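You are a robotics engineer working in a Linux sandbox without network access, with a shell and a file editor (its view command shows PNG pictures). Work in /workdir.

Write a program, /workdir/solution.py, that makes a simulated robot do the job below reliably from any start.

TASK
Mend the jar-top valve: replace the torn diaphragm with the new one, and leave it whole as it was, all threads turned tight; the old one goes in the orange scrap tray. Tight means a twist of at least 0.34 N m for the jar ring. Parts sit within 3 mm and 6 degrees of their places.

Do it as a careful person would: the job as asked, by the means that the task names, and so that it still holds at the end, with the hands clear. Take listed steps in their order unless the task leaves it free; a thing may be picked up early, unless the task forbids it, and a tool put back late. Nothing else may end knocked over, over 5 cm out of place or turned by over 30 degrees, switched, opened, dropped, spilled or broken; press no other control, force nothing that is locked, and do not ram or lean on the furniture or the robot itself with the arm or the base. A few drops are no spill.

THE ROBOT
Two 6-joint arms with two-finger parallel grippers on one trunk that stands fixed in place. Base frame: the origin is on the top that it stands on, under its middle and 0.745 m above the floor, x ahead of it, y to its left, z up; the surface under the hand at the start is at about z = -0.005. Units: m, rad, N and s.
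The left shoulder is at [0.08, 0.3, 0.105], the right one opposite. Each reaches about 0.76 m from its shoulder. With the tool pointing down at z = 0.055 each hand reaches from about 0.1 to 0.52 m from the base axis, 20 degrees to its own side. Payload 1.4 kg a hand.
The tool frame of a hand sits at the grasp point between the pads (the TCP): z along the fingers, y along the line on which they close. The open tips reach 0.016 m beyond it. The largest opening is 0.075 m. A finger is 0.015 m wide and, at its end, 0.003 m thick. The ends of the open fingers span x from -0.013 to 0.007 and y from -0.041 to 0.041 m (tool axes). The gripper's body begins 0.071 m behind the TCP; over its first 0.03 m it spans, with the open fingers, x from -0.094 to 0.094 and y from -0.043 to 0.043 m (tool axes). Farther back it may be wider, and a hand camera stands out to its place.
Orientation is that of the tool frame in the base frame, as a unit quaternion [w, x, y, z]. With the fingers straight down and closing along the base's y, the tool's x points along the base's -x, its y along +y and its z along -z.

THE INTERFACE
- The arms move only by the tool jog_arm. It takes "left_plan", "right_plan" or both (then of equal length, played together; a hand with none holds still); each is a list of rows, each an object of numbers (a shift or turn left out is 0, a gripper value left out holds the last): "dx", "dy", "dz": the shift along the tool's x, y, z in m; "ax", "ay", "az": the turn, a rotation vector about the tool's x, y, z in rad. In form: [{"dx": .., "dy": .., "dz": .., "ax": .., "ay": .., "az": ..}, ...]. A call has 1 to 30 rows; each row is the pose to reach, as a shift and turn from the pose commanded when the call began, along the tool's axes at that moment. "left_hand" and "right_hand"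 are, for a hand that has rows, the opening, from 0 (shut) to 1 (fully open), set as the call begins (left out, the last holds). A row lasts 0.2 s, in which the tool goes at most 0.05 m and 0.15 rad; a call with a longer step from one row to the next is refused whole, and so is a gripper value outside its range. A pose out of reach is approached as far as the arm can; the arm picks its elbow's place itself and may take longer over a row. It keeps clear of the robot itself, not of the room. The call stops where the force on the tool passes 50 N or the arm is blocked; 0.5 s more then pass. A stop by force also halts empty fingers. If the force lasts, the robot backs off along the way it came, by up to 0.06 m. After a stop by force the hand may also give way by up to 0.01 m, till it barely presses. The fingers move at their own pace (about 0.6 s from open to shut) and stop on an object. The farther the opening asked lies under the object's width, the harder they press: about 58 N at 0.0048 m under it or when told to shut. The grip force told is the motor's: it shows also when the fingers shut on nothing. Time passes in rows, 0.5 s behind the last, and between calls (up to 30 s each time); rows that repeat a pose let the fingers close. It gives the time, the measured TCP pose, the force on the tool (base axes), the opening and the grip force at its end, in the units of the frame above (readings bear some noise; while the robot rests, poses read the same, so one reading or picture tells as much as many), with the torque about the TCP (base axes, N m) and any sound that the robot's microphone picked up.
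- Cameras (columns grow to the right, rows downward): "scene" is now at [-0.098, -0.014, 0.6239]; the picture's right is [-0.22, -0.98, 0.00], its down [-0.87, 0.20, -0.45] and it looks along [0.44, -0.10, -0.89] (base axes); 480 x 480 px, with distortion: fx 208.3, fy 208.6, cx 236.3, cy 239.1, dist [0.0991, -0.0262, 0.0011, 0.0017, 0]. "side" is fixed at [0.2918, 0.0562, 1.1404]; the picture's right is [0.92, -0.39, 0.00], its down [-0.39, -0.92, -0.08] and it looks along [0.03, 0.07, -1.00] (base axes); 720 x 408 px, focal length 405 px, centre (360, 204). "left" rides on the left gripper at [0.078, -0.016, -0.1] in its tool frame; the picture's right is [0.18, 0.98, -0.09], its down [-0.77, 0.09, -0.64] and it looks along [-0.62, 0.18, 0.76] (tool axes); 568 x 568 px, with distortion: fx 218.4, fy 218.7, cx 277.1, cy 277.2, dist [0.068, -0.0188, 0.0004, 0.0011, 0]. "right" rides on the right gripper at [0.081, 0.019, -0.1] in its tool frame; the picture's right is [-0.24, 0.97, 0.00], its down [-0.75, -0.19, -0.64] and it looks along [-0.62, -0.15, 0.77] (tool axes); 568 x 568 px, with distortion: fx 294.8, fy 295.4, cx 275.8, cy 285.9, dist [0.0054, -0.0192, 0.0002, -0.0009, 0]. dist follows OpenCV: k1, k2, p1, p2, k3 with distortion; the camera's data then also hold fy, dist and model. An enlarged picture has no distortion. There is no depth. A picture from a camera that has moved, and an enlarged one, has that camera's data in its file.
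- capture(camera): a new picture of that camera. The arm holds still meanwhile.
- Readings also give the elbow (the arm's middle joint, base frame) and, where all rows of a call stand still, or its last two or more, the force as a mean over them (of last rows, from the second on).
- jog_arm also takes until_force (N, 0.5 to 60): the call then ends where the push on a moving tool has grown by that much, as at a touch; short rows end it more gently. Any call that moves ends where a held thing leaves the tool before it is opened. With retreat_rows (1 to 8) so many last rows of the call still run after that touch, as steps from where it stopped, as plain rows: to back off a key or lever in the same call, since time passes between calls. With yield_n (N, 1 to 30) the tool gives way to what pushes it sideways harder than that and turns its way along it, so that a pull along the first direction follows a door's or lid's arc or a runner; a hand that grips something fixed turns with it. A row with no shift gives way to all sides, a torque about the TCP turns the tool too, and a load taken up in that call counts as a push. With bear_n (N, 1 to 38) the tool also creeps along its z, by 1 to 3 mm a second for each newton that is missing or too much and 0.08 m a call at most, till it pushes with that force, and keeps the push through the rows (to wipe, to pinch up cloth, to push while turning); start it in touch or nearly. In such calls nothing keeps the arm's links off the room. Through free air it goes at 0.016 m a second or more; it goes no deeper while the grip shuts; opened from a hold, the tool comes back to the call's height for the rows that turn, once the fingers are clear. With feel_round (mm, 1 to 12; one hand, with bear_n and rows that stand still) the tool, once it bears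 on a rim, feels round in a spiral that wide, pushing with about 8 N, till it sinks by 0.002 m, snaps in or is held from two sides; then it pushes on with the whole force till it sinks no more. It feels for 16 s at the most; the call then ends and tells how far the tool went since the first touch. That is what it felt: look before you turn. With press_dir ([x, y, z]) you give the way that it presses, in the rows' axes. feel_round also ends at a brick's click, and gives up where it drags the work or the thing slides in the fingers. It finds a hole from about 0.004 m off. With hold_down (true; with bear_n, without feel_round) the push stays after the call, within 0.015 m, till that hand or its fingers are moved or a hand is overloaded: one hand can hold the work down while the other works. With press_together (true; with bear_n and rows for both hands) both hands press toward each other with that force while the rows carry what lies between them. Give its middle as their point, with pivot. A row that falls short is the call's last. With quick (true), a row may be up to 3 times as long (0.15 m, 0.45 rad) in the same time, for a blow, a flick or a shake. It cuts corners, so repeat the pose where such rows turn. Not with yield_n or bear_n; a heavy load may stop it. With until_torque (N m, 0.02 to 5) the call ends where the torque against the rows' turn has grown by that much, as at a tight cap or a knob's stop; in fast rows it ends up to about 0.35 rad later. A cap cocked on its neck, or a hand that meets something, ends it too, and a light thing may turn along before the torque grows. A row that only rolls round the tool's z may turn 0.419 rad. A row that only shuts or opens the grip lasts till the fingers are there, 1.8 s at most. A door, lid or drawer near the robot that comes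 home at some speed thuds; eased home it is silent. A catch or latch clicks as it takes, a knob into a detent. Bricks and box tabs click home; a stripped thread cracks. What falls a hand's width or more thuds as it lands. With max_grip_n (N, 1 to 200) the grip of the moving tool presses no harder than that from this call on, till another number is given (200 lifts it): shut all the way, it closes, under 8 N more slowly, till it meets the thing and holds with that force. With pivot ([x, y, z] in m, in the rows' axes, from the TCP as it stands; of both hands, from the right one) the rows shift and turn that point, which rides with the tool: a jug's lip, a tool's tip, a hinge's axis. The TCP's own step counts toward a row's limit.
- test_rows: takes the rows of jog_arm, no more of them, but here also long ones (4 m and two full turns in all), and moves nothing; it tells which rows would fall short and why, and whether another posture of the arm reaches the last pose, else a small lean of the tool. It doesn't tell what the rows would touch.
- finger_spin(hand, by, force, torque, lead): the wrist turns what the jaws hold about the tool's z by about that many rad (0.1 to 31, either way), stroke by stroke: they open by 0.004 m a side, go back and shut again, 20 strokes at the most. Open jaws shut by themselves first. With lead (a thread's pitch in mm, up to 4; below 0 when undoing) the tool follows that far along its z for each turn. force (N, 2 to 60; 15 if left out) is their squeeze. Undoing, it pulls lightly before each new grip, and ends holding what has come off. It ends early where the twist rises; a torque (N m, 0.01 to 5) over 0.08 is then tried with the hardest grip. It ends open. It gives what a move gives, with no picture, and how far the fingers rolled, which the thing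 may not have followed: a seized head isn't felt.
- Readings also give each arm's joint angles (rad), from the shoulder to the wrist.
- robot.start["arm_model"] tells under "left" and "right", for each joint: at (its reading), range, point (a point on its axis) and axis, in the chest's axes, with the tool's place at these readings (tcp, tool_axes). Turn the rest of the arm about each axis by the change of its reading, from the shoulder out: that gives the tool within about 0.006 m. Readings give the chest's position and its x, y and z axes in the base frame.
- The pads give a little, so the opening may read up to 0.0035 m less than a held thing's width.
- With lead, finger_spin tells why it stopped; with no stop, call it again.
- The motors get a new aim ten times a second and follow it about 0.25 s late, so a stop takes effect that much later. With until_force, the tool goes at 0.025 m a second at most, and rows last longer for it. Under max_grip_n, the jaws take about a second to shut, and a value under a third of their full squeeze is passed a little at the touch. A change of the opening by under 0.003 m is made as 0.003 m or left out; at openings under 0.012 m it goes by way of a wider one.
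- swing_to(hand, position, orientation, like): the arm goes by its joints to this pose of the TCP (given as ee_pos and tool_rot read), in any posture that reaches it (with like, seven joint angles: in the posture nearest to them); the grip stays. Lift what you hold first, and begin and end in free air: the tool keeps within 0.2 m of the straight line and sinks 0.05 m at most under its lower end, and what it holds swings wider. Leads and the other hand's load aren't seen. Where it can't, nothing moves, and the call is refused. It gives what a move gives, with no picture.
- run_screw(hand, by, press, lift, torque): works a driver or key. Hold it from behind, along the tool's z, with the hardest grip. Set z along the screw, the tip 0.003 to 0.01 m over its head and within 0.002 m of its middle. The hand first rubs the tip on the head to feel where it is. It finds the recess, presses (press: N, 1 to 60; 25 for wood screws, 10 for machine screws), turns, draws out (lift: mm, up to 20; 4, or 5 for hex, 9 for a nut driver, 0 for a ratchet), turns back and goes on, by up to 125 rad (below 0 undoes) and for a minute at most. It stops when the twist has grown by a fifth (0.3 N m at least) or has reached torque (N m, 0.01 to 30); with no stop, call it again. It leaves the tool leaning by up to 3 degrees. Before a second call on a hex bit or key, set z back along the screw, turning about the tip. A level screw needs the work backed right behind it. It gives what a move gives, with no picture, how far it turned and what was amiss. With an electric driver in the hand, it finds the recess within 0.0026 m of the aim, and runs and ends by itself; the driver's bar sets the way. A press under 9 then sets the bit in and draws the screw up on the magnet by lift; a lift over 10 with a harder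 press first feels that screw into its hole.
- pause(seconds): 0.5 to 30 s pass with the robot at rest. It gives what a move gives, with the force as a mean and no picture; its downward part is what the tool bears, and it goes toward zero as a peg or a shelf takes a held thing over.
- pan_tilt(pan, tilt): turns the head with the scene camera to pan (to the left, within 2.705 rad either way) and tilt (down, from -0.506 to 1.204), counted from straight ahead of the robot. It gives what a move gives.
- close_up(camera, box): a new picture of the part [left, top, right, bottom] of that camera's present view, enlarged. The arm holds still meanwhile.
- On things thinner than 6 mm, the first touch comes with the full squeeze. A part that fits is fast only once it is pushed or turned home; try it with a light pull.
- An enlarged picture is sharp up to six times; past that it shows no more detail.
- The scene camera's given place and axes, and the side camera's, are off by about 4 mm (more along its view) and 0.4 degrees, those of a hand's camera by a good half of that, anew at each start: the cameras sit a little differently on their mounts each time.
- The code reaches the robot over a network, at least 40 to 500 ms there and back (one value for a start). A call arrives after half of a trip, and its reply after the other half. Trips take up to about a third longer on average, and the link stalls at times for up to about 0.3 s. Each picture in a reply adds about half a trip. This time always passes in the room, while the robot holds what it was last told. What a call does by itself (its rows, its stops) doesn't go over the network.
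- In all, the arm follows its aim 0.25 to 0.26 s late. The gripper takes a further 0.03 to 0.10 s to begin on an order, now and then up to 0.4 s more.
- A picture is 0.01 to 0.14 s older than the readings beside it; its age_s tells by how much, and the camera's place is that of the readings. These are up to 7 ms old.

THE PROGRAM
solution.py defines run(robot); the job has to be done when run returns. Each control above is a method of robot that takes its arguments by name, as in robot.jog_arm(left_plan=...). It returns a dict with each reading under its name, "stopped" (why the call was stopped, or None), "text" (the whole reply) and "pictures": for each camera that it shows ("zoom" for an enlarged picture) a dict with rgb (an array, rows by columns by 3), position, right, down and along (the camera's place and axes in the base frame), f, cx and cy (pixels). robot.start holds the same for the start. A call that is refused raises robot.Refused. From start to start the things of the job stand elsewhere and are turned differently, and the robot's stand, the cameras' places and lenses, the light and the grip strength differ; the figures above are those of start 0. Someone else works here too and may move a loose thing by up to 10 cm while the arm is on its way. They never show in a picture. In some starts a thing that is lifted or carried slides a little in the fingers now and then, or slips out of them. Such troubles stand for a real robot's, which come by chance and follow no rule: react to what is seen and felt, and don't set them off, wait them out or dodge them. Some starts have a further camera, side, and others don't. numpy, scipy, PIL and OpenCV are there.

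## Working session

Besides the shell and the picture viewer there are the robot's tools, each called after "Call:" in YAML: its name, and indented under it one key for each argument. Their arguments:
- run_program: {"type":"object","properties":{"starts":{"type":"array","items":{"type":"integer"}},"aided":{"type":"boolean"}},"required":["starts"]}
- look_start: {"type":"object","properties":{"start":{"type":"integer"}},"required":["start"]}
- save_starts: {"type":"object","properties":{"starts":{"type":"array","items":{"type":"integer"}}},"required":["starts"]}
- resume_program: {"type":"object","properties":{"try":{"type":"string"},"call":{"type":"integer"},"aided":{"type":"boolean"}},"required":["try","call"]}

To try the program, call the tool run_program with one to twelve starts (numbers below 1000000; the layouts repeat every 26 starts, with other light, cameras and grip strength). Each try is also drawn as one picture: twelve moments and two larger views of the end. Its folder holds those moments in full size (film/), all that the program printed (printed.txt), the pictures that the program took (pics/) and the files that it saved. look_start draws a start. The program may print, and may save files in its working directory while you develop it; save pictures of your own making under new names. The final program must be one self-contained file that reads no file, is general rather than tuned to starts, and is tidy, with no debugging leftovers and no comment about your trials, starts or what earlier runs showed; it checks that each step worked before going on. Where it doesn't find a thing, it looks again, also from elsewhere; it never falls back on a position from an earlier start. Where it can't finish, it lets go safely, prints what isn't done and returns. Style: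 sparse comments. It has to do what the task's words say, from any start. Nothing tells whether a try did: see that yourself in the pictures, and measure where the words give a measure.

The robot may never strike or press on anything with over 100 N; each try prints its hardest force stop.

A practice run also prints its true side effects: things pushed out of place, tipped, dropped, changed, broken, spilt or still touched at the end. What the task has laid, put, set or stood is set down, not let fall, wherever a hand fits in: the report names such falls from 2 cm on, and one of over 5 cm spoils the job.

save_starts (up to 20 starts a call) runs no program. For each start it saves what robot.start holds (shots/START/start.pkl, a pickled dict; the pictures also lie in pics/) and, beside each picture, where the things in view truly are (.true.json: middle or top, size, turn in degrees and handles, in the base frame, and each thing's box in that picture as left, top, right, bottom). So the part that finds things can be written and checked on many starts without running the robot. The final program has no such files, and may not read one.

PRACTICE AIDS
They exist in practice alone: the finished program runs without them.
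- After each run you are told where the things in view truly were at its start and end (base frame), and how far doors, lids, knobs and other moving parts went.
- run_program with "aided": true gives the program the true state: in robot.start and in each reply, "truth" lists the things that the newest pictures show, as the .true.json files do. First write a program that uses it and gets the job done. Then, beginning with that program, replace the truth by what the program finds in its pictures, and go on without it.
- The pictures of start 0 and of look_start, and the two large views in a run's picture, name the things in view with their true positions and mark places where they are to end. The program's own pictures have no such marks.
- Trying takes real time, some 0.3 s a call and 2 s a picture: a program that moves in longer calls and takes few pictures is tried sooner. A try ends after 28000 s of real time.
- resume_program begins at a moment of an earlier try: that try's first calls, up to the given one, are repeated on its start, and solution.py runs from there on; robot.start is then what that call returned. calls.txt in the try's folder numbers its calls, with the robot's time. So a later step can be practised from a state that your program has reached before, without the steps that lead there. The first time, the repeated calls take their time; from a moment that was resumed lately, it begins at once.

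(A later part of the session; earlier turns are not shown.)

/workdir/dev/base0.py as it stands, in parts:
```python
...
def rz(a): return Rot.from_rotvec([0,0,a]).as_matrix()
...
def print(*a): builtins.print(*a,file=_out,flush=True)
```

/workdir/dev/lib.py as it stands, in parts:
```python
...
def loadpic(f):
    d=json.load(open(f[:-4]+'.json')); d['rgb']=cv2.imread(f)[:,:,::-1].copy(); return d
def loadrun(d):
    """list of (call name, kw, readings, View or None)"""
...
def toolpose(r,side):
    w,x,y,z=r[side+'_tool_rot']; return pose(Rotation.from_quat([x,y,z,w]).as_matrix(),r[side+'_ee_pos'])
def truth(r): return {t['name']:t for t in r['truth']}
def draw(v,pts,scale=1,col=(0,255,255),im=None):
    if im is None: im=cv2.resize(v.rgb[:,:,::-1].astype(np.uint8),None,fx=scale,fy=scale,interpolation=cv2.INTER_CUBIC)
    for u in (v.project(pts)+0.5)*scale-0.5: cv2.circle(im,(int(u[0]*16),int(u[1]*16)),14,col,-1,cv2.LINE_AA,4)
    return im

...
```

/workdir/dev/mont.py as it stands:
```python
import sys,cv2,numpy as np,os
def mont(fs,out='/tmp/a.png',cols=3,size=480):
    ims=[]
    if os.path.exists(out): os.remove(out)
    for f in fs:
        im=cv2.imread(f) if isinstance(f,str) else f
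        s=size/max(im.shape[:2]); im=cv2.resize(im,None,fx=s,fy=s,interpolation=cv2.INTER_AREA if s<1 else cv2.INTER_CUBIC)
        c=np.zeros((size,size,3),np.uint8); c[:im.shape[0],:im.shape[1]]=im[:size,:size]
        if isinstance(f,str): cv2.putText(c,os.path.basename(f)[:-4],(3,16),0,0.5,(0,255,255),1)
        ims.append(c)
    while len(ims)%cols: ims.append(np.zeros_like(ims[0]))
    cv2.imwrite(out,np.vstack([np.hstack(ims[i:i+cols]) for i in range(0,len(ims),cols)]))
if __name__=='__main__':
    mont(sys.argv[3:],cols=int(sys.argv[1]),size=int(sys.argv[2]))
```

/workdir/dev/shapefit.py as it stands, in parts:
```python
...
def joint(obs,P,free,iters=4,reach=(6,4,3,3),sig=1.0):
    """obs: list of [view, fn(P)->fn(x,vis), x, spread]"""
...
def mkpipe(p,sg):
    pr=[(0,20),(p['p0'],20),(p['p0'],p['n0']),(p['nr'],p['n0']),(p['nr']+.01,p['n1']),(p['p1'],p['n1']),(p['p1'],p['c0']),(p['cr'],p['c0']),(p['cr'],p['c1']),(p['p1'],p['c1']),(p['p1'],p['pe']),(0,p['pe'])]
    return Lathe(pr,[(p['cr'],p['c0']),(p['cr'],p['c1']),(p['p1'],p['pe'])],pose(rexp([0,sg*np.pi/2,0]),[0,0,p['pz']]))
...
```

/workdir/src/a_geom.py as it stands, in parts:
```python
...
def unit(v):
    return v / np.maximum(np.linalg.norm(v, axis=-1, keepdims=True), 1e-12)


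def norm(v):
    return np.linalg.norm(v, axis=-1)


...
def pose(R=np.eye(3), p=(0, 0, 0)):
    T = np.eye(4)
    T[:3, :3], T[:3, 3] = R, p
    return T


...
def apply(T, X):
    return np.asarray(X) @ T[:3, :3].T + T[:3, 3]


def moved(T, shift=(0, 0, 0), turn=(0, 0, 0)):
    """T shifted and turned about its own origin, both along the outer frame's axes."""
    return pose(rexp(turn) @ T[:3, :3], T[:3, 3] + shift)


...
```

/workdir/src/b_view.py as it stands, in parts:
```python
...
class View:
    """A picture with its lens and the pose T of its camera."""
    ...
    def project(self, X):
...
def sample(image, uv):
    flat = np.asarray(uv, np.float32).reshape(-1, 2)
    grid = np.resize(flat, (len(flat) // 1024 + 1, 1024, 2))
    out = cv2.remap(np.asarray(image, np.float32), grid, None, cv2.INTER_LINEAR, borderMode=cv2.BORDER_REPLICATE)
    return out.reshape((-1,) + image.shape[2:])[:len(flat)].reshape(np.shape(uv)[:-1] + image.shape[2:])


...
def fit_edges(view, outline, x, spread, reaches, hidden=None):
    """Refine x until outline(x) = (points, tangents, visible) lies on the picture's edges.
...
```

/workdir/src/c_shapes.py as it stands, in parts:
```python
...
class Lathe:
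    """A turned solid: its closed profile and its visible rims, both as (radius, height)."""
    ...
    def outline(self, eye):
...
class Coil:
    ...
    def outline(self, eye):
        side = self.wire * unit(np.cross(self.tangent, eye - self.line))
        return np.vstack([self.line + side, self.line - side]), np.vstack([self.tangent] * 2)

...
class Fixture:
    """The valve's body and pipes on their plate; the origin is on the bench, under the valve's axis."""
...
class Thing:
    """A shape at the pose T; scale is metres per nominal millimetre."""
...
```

View /tmp/a.png

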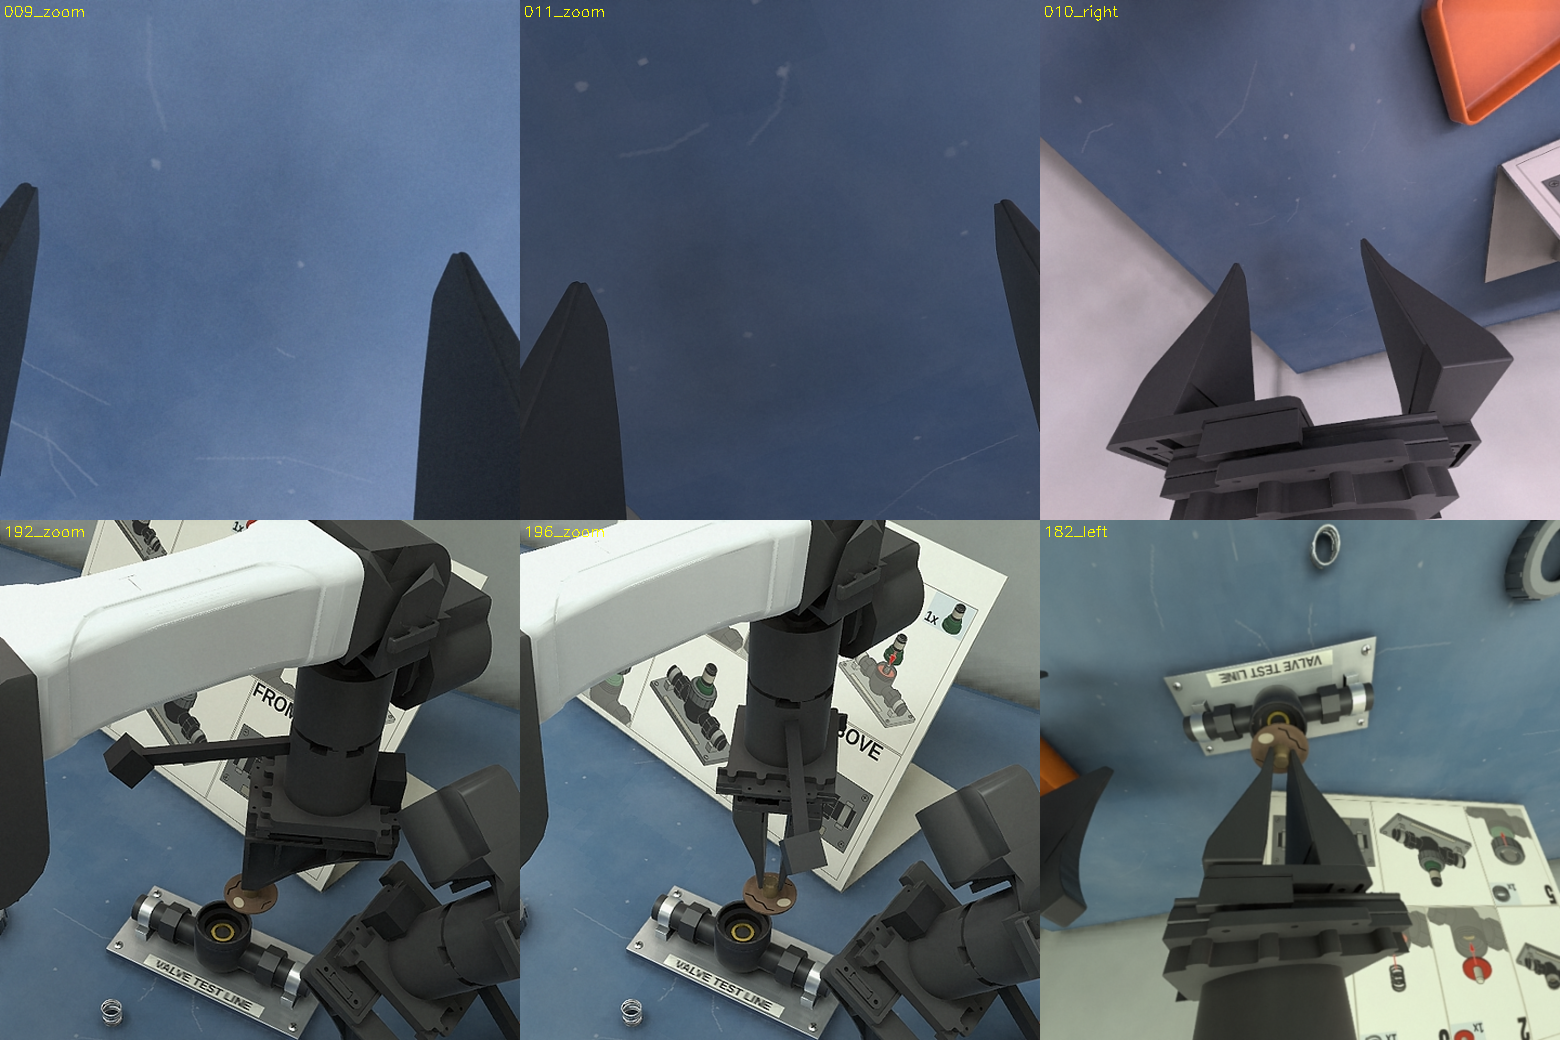

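```bash
cd /workdir; cat > /tmp/t9.py <<'E'
import sys; sys.path.insert(0,'dev')
from shapefit import *
F=dict(xa=4,za=16,xb=-5,zb=15,xc=-14,zc=0,xd=-45,xe=8,t0=2.0,y0=0,xf=8,y1=24,z1=-45,y2=28)
def verts(p):
    y=p['y0']
    return np.array([[p['xa'],y,p['za']],[p['xb'],y,p['zb']],[p['xc'],y,p['zc']],[p['xd'],y,-60],[p['xe'],y,-60],[p['xa'],p['t0'],p['za']],[p['xf'],p['y1'],p['z1']],[p['xe'],p['y2'],-60],[p['xd'],p['y2'],-60]])*MM
obs=[]
def add(v,Tt,w,zmin,reaches):
    def side(V,sg): return apply(Tt,(V+[0,w/2,0])*[1,sg,1])
    E=[]
    for sg in (1,-1):
        V=verts(F); h=cv2.convexHull(v.project(side(V,sg)).astype(np.float32),returnPoints=False)[:,0]
        for a,b in zip(h,np.roll(h,-1)):
            if max(V[a,2],V[b,2])>-0.059:
                n=int(np.clip(norm(V[a]-V[b])*1e3,6,40)); E.append((sg,a,b,np.linspace(0,1,n+2)[1:-1,None]))
    def bind(V):
        def f(x,vis):
            X=np.vstack([side(V,sg)[a]*(1-t)+side(V,sg)[b]*t for sg,a,b,t in E])+Tt[:3,:3]@x
            return X,np.vstack([unit(side(V,sg)[a]-side(V,sg)[b])+0*t for sg,a,b,t in E]),np.ones(len(X),bool)
        return f
    x,q=fit_edges(v,bind(verts(F)),np.zeros(3),[.002]*3,reaches)
    obs.append([v,verts,bind,x,[.002]*3])
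for rep in range(2):
    obs.clear()
    for d in sorted(glob.glob('runs/009_*')):
        L,st=loadrun(d)
        for s in ('left','right'):
            l=[l for l in L if l[0]=='close_up' and l[1]['camera']==s][0]; add(l[3],toolpose(l[2],s),l[2][s+'_grip_width'],-20,[30,15,8])
            l=[l for l in L if l[0]=='capture' and l[1]['camera']==s][0]; add(l[3],toolpose(l[2],s),l[2][s+'_grip_width'],-20,[15,8])
    F=joint(obs,F,list(F),iters=6,reach=(25,20,12,8,5,3) if rep==0 else (12,8,5,4,3,3),sig=4)
X=np.array([o[3] for o in obs])*1e3; print(X.mean(0),X.std(0),(X[::2]-X[1::2]).mean(0),(X[::2]-X[1::2]).std(0))
mont([draw(o[0],o[2](verts(F))(o[3],True)[0]) for o in obs[:6]],cols=3,size=500)
E
python3 /tmp/t9.py
```

```text
xa=7.15(0.74) za=12.82(1.10) xb=-3.34(0.86) zb=12.96(1.10) xc=-17.56(1.12) zc=-2.97(1.18) xd=-53.61(1.57) xe=3.53(1.36) t0=0.57(0.38) y0=-0.54(0.36) xf=6.91(0.79) y1=24.04(0.65) z1=-55.93(0.57) y2=26.49(1.04) q [0.62 0.54 0.61 0.46 0.54 0.4  0.49 0.5  0.5  0.34 0.44 0.43 0.53 0.56]
xa=6.98(0.75) za=12.85(1.10) xb=-3.48(0.86) zb=12.88(1.11) xc=-17.36(1.14) zc=-2.68(1.19) xd=-54.67(1.60) xe=2.26(1.48) t0=0.32(0.38) y0=-0.53(0.36) xf=8.23(0.80) y1=21.75(0.69) z1=-53.68(0.89) y2=27.93(1.31) q [0.66 0.55 0.66 0.47 0.58 0.42 0.53 0.51 0.54 0.37 0.48 0.46 0.57 0.55]
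[-0.05 -0.56  0.1 ] [1.99 1.65 1.99] [-0.03 -0.05  0.46] [0.16 0.22 0.25]
```

View /tmp/a.png

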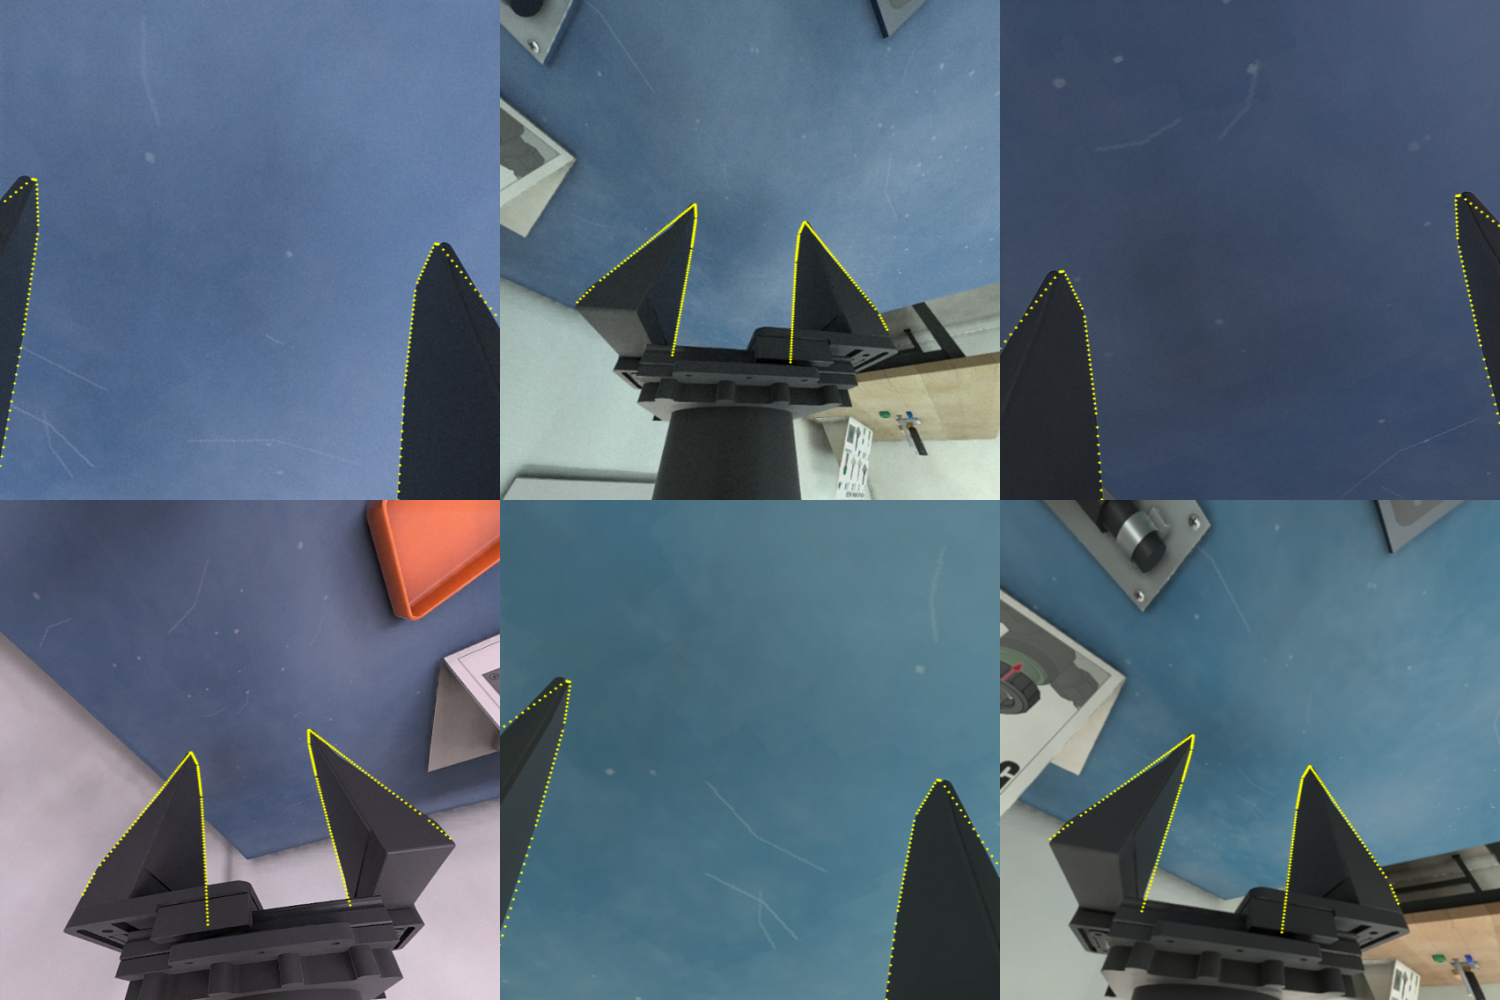

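```bash
cd /workdir; cat > /tmp/t9.py <<'E'
import sys; sys.path.insert(0,'dev')
from shapefit import *
F=dict(xa=5,xb=-5,zb=15.5,xc=-19,zc=0,xd=-55,t0=2.2,ym=7,y1=22,zm=-10)
def verts(p):
    return np.array([[p['xd'],0,-55],[p['xc'],0,p['zc']],[p['xb'],0,p['zb']],[p['xa'],0,15.7],[p['xa'],p['t0'],15.7],[6.5,p['ym'],-2],[9,p['y1'],-48]])*MM
obs=[]
def add(v,Tt,w,zmin,reaches):
    def side(V,sg): return apply(Tt,(V+[0,w/2,0])*[1,sg,1])
    E=[(sg,a,a+1,np.linspace(0,1,n+2)[1:-1,None]) for sg in (1,-1) for a,n in enumerate([20]*6)]
    def bind(V):
        def f(x,vis):
            X=np.vstack([side(V,sg)[a]*(1-t)+side(V,sg)[b]*t for sg,a,b,t in E])+Tt[:3,:3]@x
            return X,np.vstack([unit(side(V,sg)[a]-side(V,sg)[b])+0*t for sg,a,b,t in E]),np.ones(len(X),bool)
        return f
    x,q=fit_edges(v,bind(verts(F)),np.zeros(3),[.002]*3,reaches)
    obs.append([v,verts,bind,x,[.002]*3])
for rep in range(2):
    obs.clear()
    for d in sorted(glob.glob('runs/009_*')):
        L,st=loadrun(d)
        for s in ('left','right'):
            l=[l for l in L if l[0]=='close_up' and l[1]['camera']==s][0]; add(l[3],toolpose(l[2],s),l[2][s+'_grip_width'],-20,[30,15,8])
            l=[l for l in L if l[0]=='capture' and l[1]['camera']==s][0]; add(l[3],toolpose(l[2],s),l[2][s+'_grip_width'],-20,[15,8])
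    F=joint(obs,F,list(F),iters=6,reach=(20,15,12,8,5,3) if rep==0 else (12,8,5,4,3,3),sig=4)
X=np.array([o[3] for o in obs])*1e3; print(X.mean(0),X.std(0),(X[::2]-X[1::2]).mean(0),(X[::2]-X[1::2]).std(0)); print(-X[::4])
E
python3 /tmp/t9.py
```

```text
xa=6.65(0.14) xb=-4.38(0.20) zb=15.86(0.15) xc=-19.25(0.68) zc=-0.92(0.85) xd=-53.03(0.66) t0=2.84(0.05) ym=5.98(0.10) y1=19.90(0.18) zm=-10.00(4.00) q [0.67 0.72 0.69 0.66 0.68 0.64 0.49 0.65 0.65 0.6  0.59 0.63 0.54 0.72]
xa=6.62(0.14) xb=-4.43(0.20) zb=15.81(0.15) xc=-19.19(0.73) zc=-0.86(0.90) xd=-53.75(0.65) t0=2.84(0.05) ym=5.97(0.11) y1=19.81(0.18) zm=-10.00(4.00) q [0.68 0.72 0.7  0.66 0.68 0.64 0.49 0.65 0.65 0.6  0.6  0.64 0.53 0.72]
[-0.37 -0.57 -1.19] [2.03 1.58 2.04] [ 0.14 -0.03  0.41] [0.08 0.09 0.14]
[[-4.12  3.5   3.14]
 [ 1.72 -0.57 -0.66]
 [-1.47  0.02 -2.43]
 [ 1.49  3.14  1.44]
 [-2.54  2.08  4.49]
 [-0.29  0.05  2.12]
 [ 2.48 -0.6  -0.43]
 [ 1.01  0.01  0.82]
 [ 2.29  0.7   0.24]
 [ 1.42  0.69 -0.73]
 [ 1.41  1.67  1.28]
 [ 2.52  0.75 -0.66]]
```

```bash
cd /workdir; cat /tmp/t2.py | head -60; ls runs/010_start0/pics/*.png | xargs -n1 basename | tr '\n' ' '
```

```text
import sys; sys.path.insert(0,'dev')
from shapefit import *
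from scipy.optimize import differential_evolution, minimize
s=0.947e-3
A='runs/008_start0/pics/%03d_zoom.png'; B='runs/010_start0/pics/%03d_zoom.png'
obs=[(B%168,[.268,.201,.009],(296,268)),(B%160,[.355,.13,.096],(300,328)),(B%161,[.355,.13,.092],(190,305)),(B%156,[.353,.13,.062],(296,312)),(A%141,[.353,.13,.062],(314,317)),(A%142,[.353,.13,.058],(196,262))]
ims=[]
for f,c,uv in obs:
    v=View(loadpic(f)); c=np.array(c); c=v.eye+v.rays(np.array(uv,float))*norm(c-v.eye)
    px=v.f[0]/v.depth(c)*s
    g=np.log(v.rgb[...,:2].mean(2)+20); r=cv2.GaussianBlur(g,(0,0),0.25*px)-cv2.GaussianBlur(g,(0,0),0.9*px); r=np.tanh(r/0.08)
    def line(x):
        T=moved(pose(rz(np.radians(-103)+x[5]),c),v.T[:3,:3]@np.r_[x[:2],0]*1e-3+unit(c-v.eye)*x[2]*1e-3,[x[3],x[4],0])@pose(p=[0,0,-10*s])
        return apply(T,Coil(8.45,.78,x[6],5,x[7]).line*s)
    res=differential_evolution(lambda x:-sample(r,v.project(line(x))).mean(),[(-2,2),(-2,2),(-12,12),(-.07,.07),(-.07,.07),(-.15,.15),(19,22),(.3,.9)],seed=1,maxiter=150,popsize=15,tol=1e-3)
    print(res.x,res.fun)
    X=line(res.x); im=draw(v,X,2); u=v.project(X)*2; h=int(np.ptp(u,axis=0).max()*0.6)
    ims.append(cv2.getRectSubPix(im,(2*h,2*h),tuple(map(float,(u.max(0)+u.min(0))/2))))
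exec(open('/tmp/t.py').read().split('allo=[]')[0])
dr=np.array([.006,-0.002,-.003])
obs=[mkobs(B%183,mkdia,[.355,.13,.088],11.7),mkobs(B%184,mkdia,dr*2+[.355,.13,.088],11.7,reach=40),mkobs(B%188,mkdia,dr*2+[.355,.129,.129],11.7,reach=40),mkobs(B%160,mkdia,[.354,.13,.051],11.7),mkobs('runs/003_start0/pics/007_zoom.png',mkdia,[.082,-.137,.006],11.7),mkobs('runs/003_start0/pics/011_zoom.png',mkdia,[.082,-.137,.006],11.7)]
P=joint(obs,P,'db d0 d1 ds dsh dt dh'.split())
for v,mk,bind,x,sp in obs[1:3]:
    X,t,seen=bind(mk(P))(x,True); im=draw(v,X[seen]); uv=v.project(X); c=(uv.max(0)+uv.min(0))/2; h=int(np.ptp(uv,axis=0).max()*0.6)
    ims.append(cv2.getRectSubPix(im,(2*h,2*h),tuple(map(float,c))))
mont(ims,cols=4,size=340)
144_zoom.png 149_left.png 150_zoom.png 151_right.png 152_zoom.png 154_left.png 156_zoom.png 157_zoom.png 159_left.png 160_zoom.png 161_zoom.png 167_left.png 168_zoom.png 174_left.png 175_zoom.png 178_left.png 179_zoom.png 180_zoom.png 182_left.png 183_zoom.png 184_zoom.png 186_left.png 187_zoom.png 188_zoom.png 191_scene.png 192_zoom.png 193_side.png 194_zoom.png 196_zoom.png 197_zoom.png 198_zoom.png 
```

```bash
cd /workdir; cat > /tmp/t10.py <<'E'
import sys; sys.path.insert(0,'dev')
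from lib import *
A='runs/008_start0/pics/%03d_zoom.png'; B='runs/010_start0/pics/%03d_zoom.png'
obs=[(B%168,130,(296,268)),(B%160,130,(300,328)),(B%161,110,(190,305)),(B%156,200,(296,312)),(A%141,200,(314,317)),(A%142,200,(196,262))]
mont([cv2.getRectSubPix(cv2.imread(f),(2*h,2*h),uv) for f,h,uv in obs],cols=3,size=480)
E
python3 /tmp/t10.py
```

```text
(no output)
```

View /tmp/a.png

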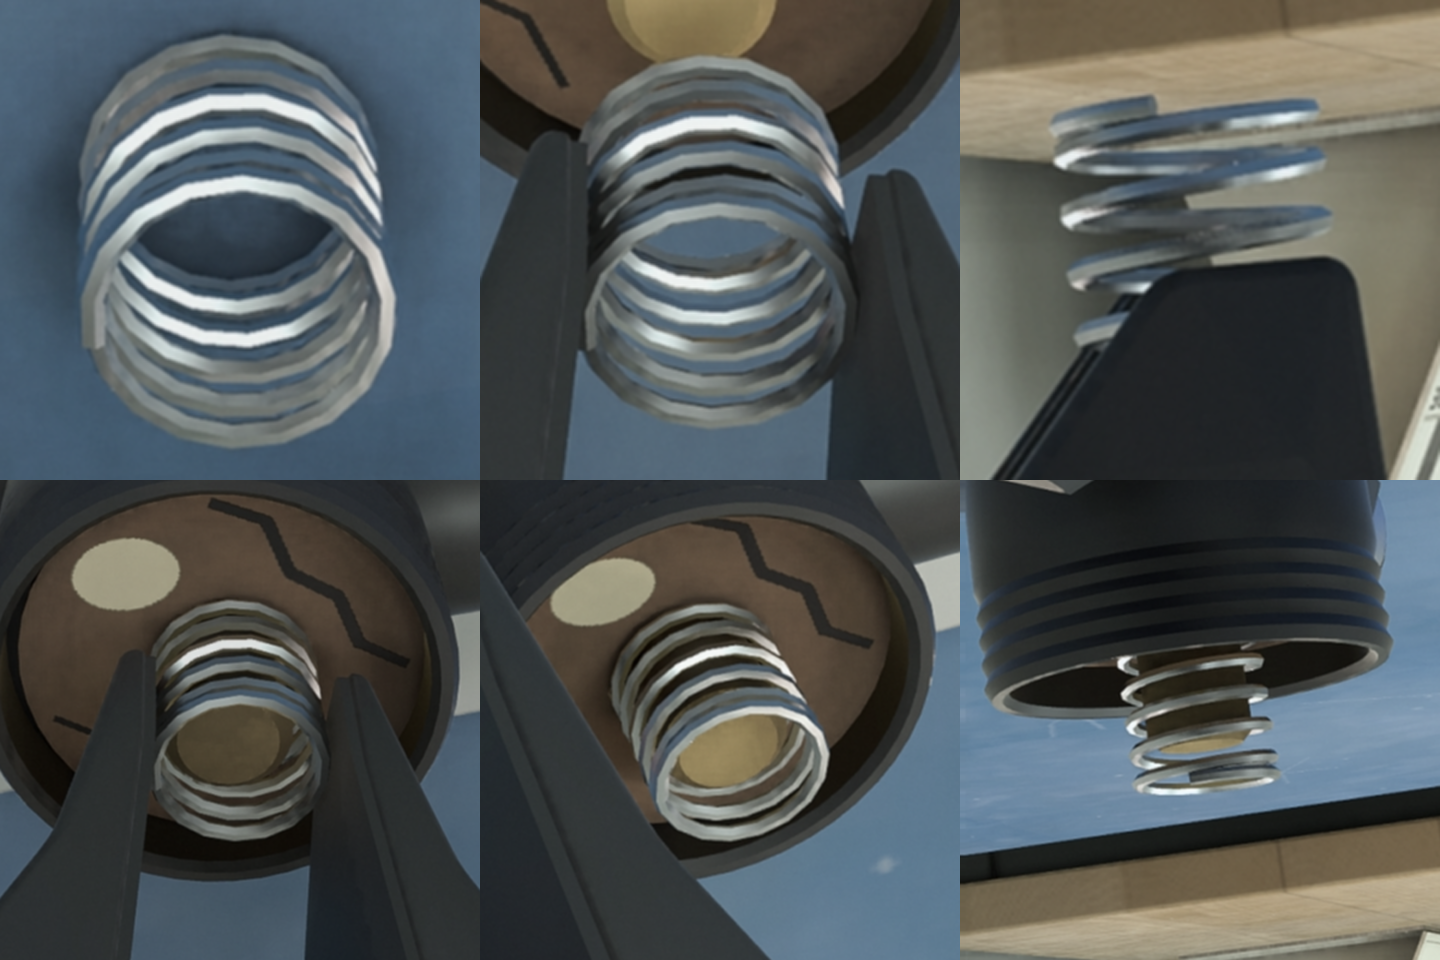

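```bash
cd /workdir; cat > /tmp/t11.py <<'E'
import sys; sys.path.insert(0,'dev')
from lib import *
ims=[]
g=np.stack(np.meshgrid(np.arange(0.95,-0.2,-0.004),np.arange(0.7,-0.7,-0.004),[-0.005],indexing='ij'),-1)[:,:,0]
for d in sorted(glob.glob('runs/009_*'))[::2]:
    L,st=loadrun(d); v=[l[3] for l in L if l[0]=='capture' and l[1]['camera']=='scene'][0]
    m=sample(v.rgb,v.project(g)); c=np.log(m+12); ch=np.stack([c[...,0]-c[...,2],c[...,1]-(c[...,0]+c[...,2])/2],-1)
    core=(g[...,0]>0.05)&(g[...,0]<.5)&(abs(g[...,1])<.25); t=np.median(ch[core],0); print(t,np.median(m[core],0))
    e=(ch-t)@(-t)/(t@t)
    ims+=[m[...,::-1].astype(np.uint8),cv2.applyColorMap(np.clip((e+0.5)*100,0,255).astype(np.uint8),cv2.COLORMAP_JET)]
mont(ims,cols=4,size=380)
E
python3 /tmp/t11.py
```

```text
[-0.43 -0.01] [ 82.46  99.77 128.94]
[-0.3  -0.03] [ 87.71  97.92 120.5 ]
[-0.44 -0.1 ] [ 75.2   85.02 122.97]
[-0.31 -0.03] [100.02 113.05 141.79]
[-0.38  0.07] [110.77 144.97 165.87]
[-0.3   0.02] [ 77.46  94.78 110.18]
```

View /tmp/a.png

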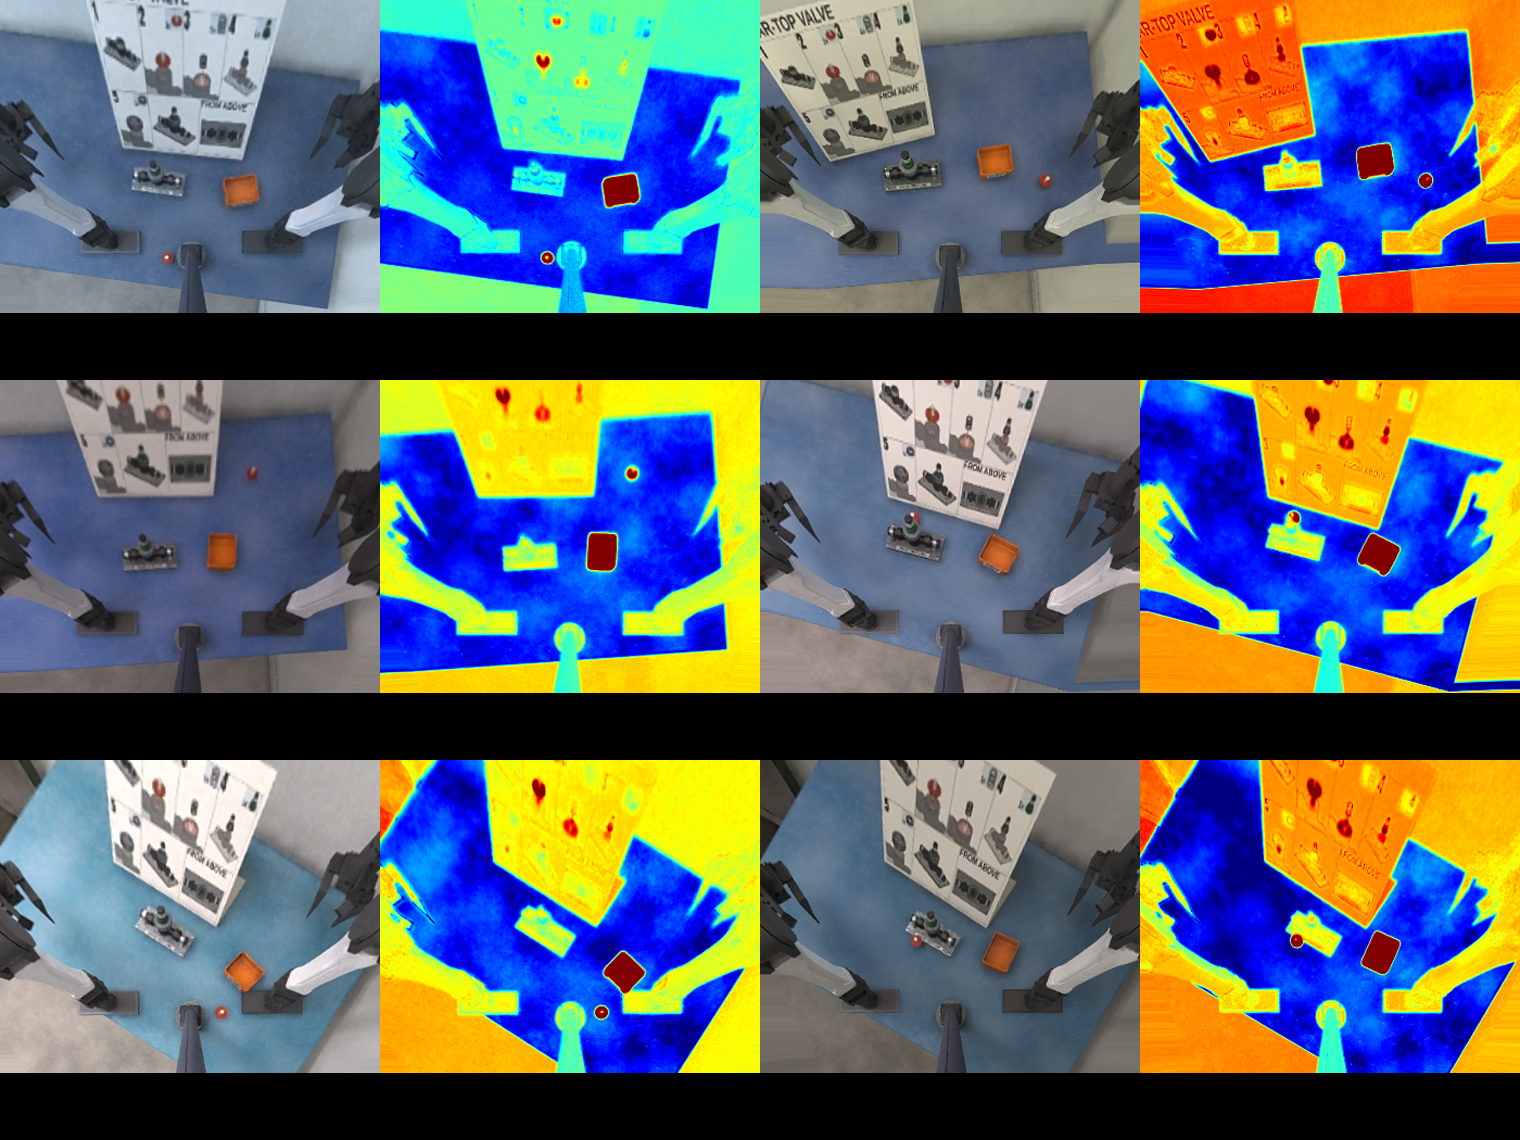

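```bash
cd /workdir; cat > /tmp/t12.py <<'E'
import sys; sys.path.insert(0,'dev')
from shapefit import *
for d in sorted(glob.glob('runs/009_*'))[:8]:
    L,st=loadrun(d); t=truth(st); l=t['leaflet']; print(l['size'],l['yaw'],t['valve bonnet']['yaw'],l['foot_top_z'],t['orange scrap tray']['size'],t['orange scrap tray']['foot_top_z'],t['valve bonnet']['size'][2])
P.update(L=100.65,W=45.12,lx=60.8,ly0=-42.25,ly1=-29.8,vr=25.2,vb=25,p0=12.9,p1=12.9,c0=70.8,c1=82.8,cr=14.53,pe=90.8,pz=27.75,th=7.15,bx=0,by=0)
class Asm:
    def __init__(s,p):
        body=Lathe([(0,7),(p['vb'],7),(p['vb'],50),(26,51),(26.01,61),(p['vr'],p['vh']),(p['vi'],p['vh']),(p['vi'],p['vl']),(p['vj'],p['vl']),(p['vj'],45),(0,45)],[(p['vr'],p['vh']),(p['vi'],p['vh'])],pose(p=[p['bx'],p['by'],0]))
        s.fix=Fixture(p['L'],p['W'],p['th'],(p['lx'],p['ly0'],p['ly1']),[body,mkpipe(p,1),mkpipe(p,-1)])
        X,t=s.fix.lines; k=np.r_[0:180,270:len(X)]; s.fix.lines=(X[k],t[k])
B='runs/010_start0/pics/%s.png'; s=.947e-3; T0=pose(rz(np.radians(-103)),[.353,.129,-.005]); obs=[]
for n in '149_left 151_right 178_left 182_left 186_left 192_zoom 196_zoom'.split():
    v=View(loadpic(B%n))
    def bind(sh,v=v): return lambda x,vis: Thing(sh.fix,moved(T0,x[:3],x[3:]),s).outline(v.eye,[] if vis else None)
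    f=bind(Asm(P))
    def g(x,vis):
        X,t,seen=f(x,vis)
        if vis: seen[180:]=False
        return X,t,seen
    sp=[.02]*3+[.1]*3
    x,q=fit_edges(v,g,np.zeros(6),sp,[40,20,10,5,3]); print(n,q)
    if q>.3: obs.append([v,Asm,bind,x,sp])
P=joint(obs,P,'vr vi vh vb bx by'.split(),iters=6,reach=(4,3,3,2,2,2),sig=2)
ims=[]
for v,mk,bind,x,sp in obs:
    X,t,seen=bind(mk(P))(x,True); im=draw(v,X[seen],4); c=v.project(apply(moved(T0,x[:3],x[3:]),[0,0,.05]))*4
    ims.append(cv2.getRectSubPix(im,(400,400),tuple(map(float,c))))
mont(ims[:6]+[B%'198_zoom',B%'179_zoom'],cols=4,size=380)
E
python3 /tmp/t12.py
```

```text
Traceback (most recent call last):
  File "/tmp/t12.py", line 4, in <module>
    L,st=loadrun(d); t=truth(st); l=t['leaflet']; print(l['size'],l['yaw'],t['valve bonnet']['yaw'],l['foot_top_z'],t['orange scrap tray']['size'],t['orange scrap tray']['foot_top_z'],t['valve bonnet']['size'][2])
                                                                                                                                                   ~~~~~~~~~~~~~~~~~~~~~~^^^^^^^^^^^^^^
KeyError: 'foot_top_z'
```

```bash
cd /workdir; sed -i "s/t\['orange scrap tray'\]\['foot_top_z'\]/t['scrap tray']['size']/" /tmp/t12.py; python3 /tmp/t12.py
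```

```text
[0.442, 0.203, 0.279] -96.0 -98.0 [-0.009, 0.27] [0.109, 0.089] [0.115, 0.095, 0.028] 0.052
[0.45, 0.206, 0.284] -78.0 -90.0 [-0.007, 0.278] [0.106, 0.091] [0.112, 0.097, 0.029] 0.052
[0.398, 0.183, 0.251] -76.0 -85.0 [-0.006, 0.246] [0.109, 0.088] [0.114, 0.094, 0.028] 0.056
[0.418, 0.192, 0.264] -74.0 -77.0 [-0.001, 0.263] [0.109, 0.089] [0.114, 0.095, 0.028] 0.057
[0.413, 0.189, 0.261] -89.0 -86.0 [-0.005, 0.256] [0.108, 0.088] [0.113, 0.094, 0.028] 0.052
[0.418, 0.192, 0.264] -81.0 -89.0 [-0.009, 0.255] [0.107, 0.09] [0.113, 0.096, 0.028] 0.052
[0.418, 0.192, 0.264] -107.0 -105.0 [-0.002, 0.262] [0.108, 0.091] [0.114, 0.097, 0.029] 0.055
[0.441, 0.202, 0.279] -111.0 -91.0 [-0.006, 0.273] [0.11, 0.092] [0.116, 0.098, 0.03] 0.057
149_left 0.8315874400283779
151_right 0.7617671230726795
178_left 0.8503851893013462
182_left 0.8248154771946985
186_left 0.819973804163831
192_zoom 0.7391983563759479
196_zoom 0.7407011333014666
vr=24.88(0.18) vi=24.35(0.19) vh=61.05(0.48) vb=24.55(0.53) bx=0.62(0.27) by=0.64(0.36) q [0.64 0.59 0.64 0.6  0.59 0.57 0.58]
```

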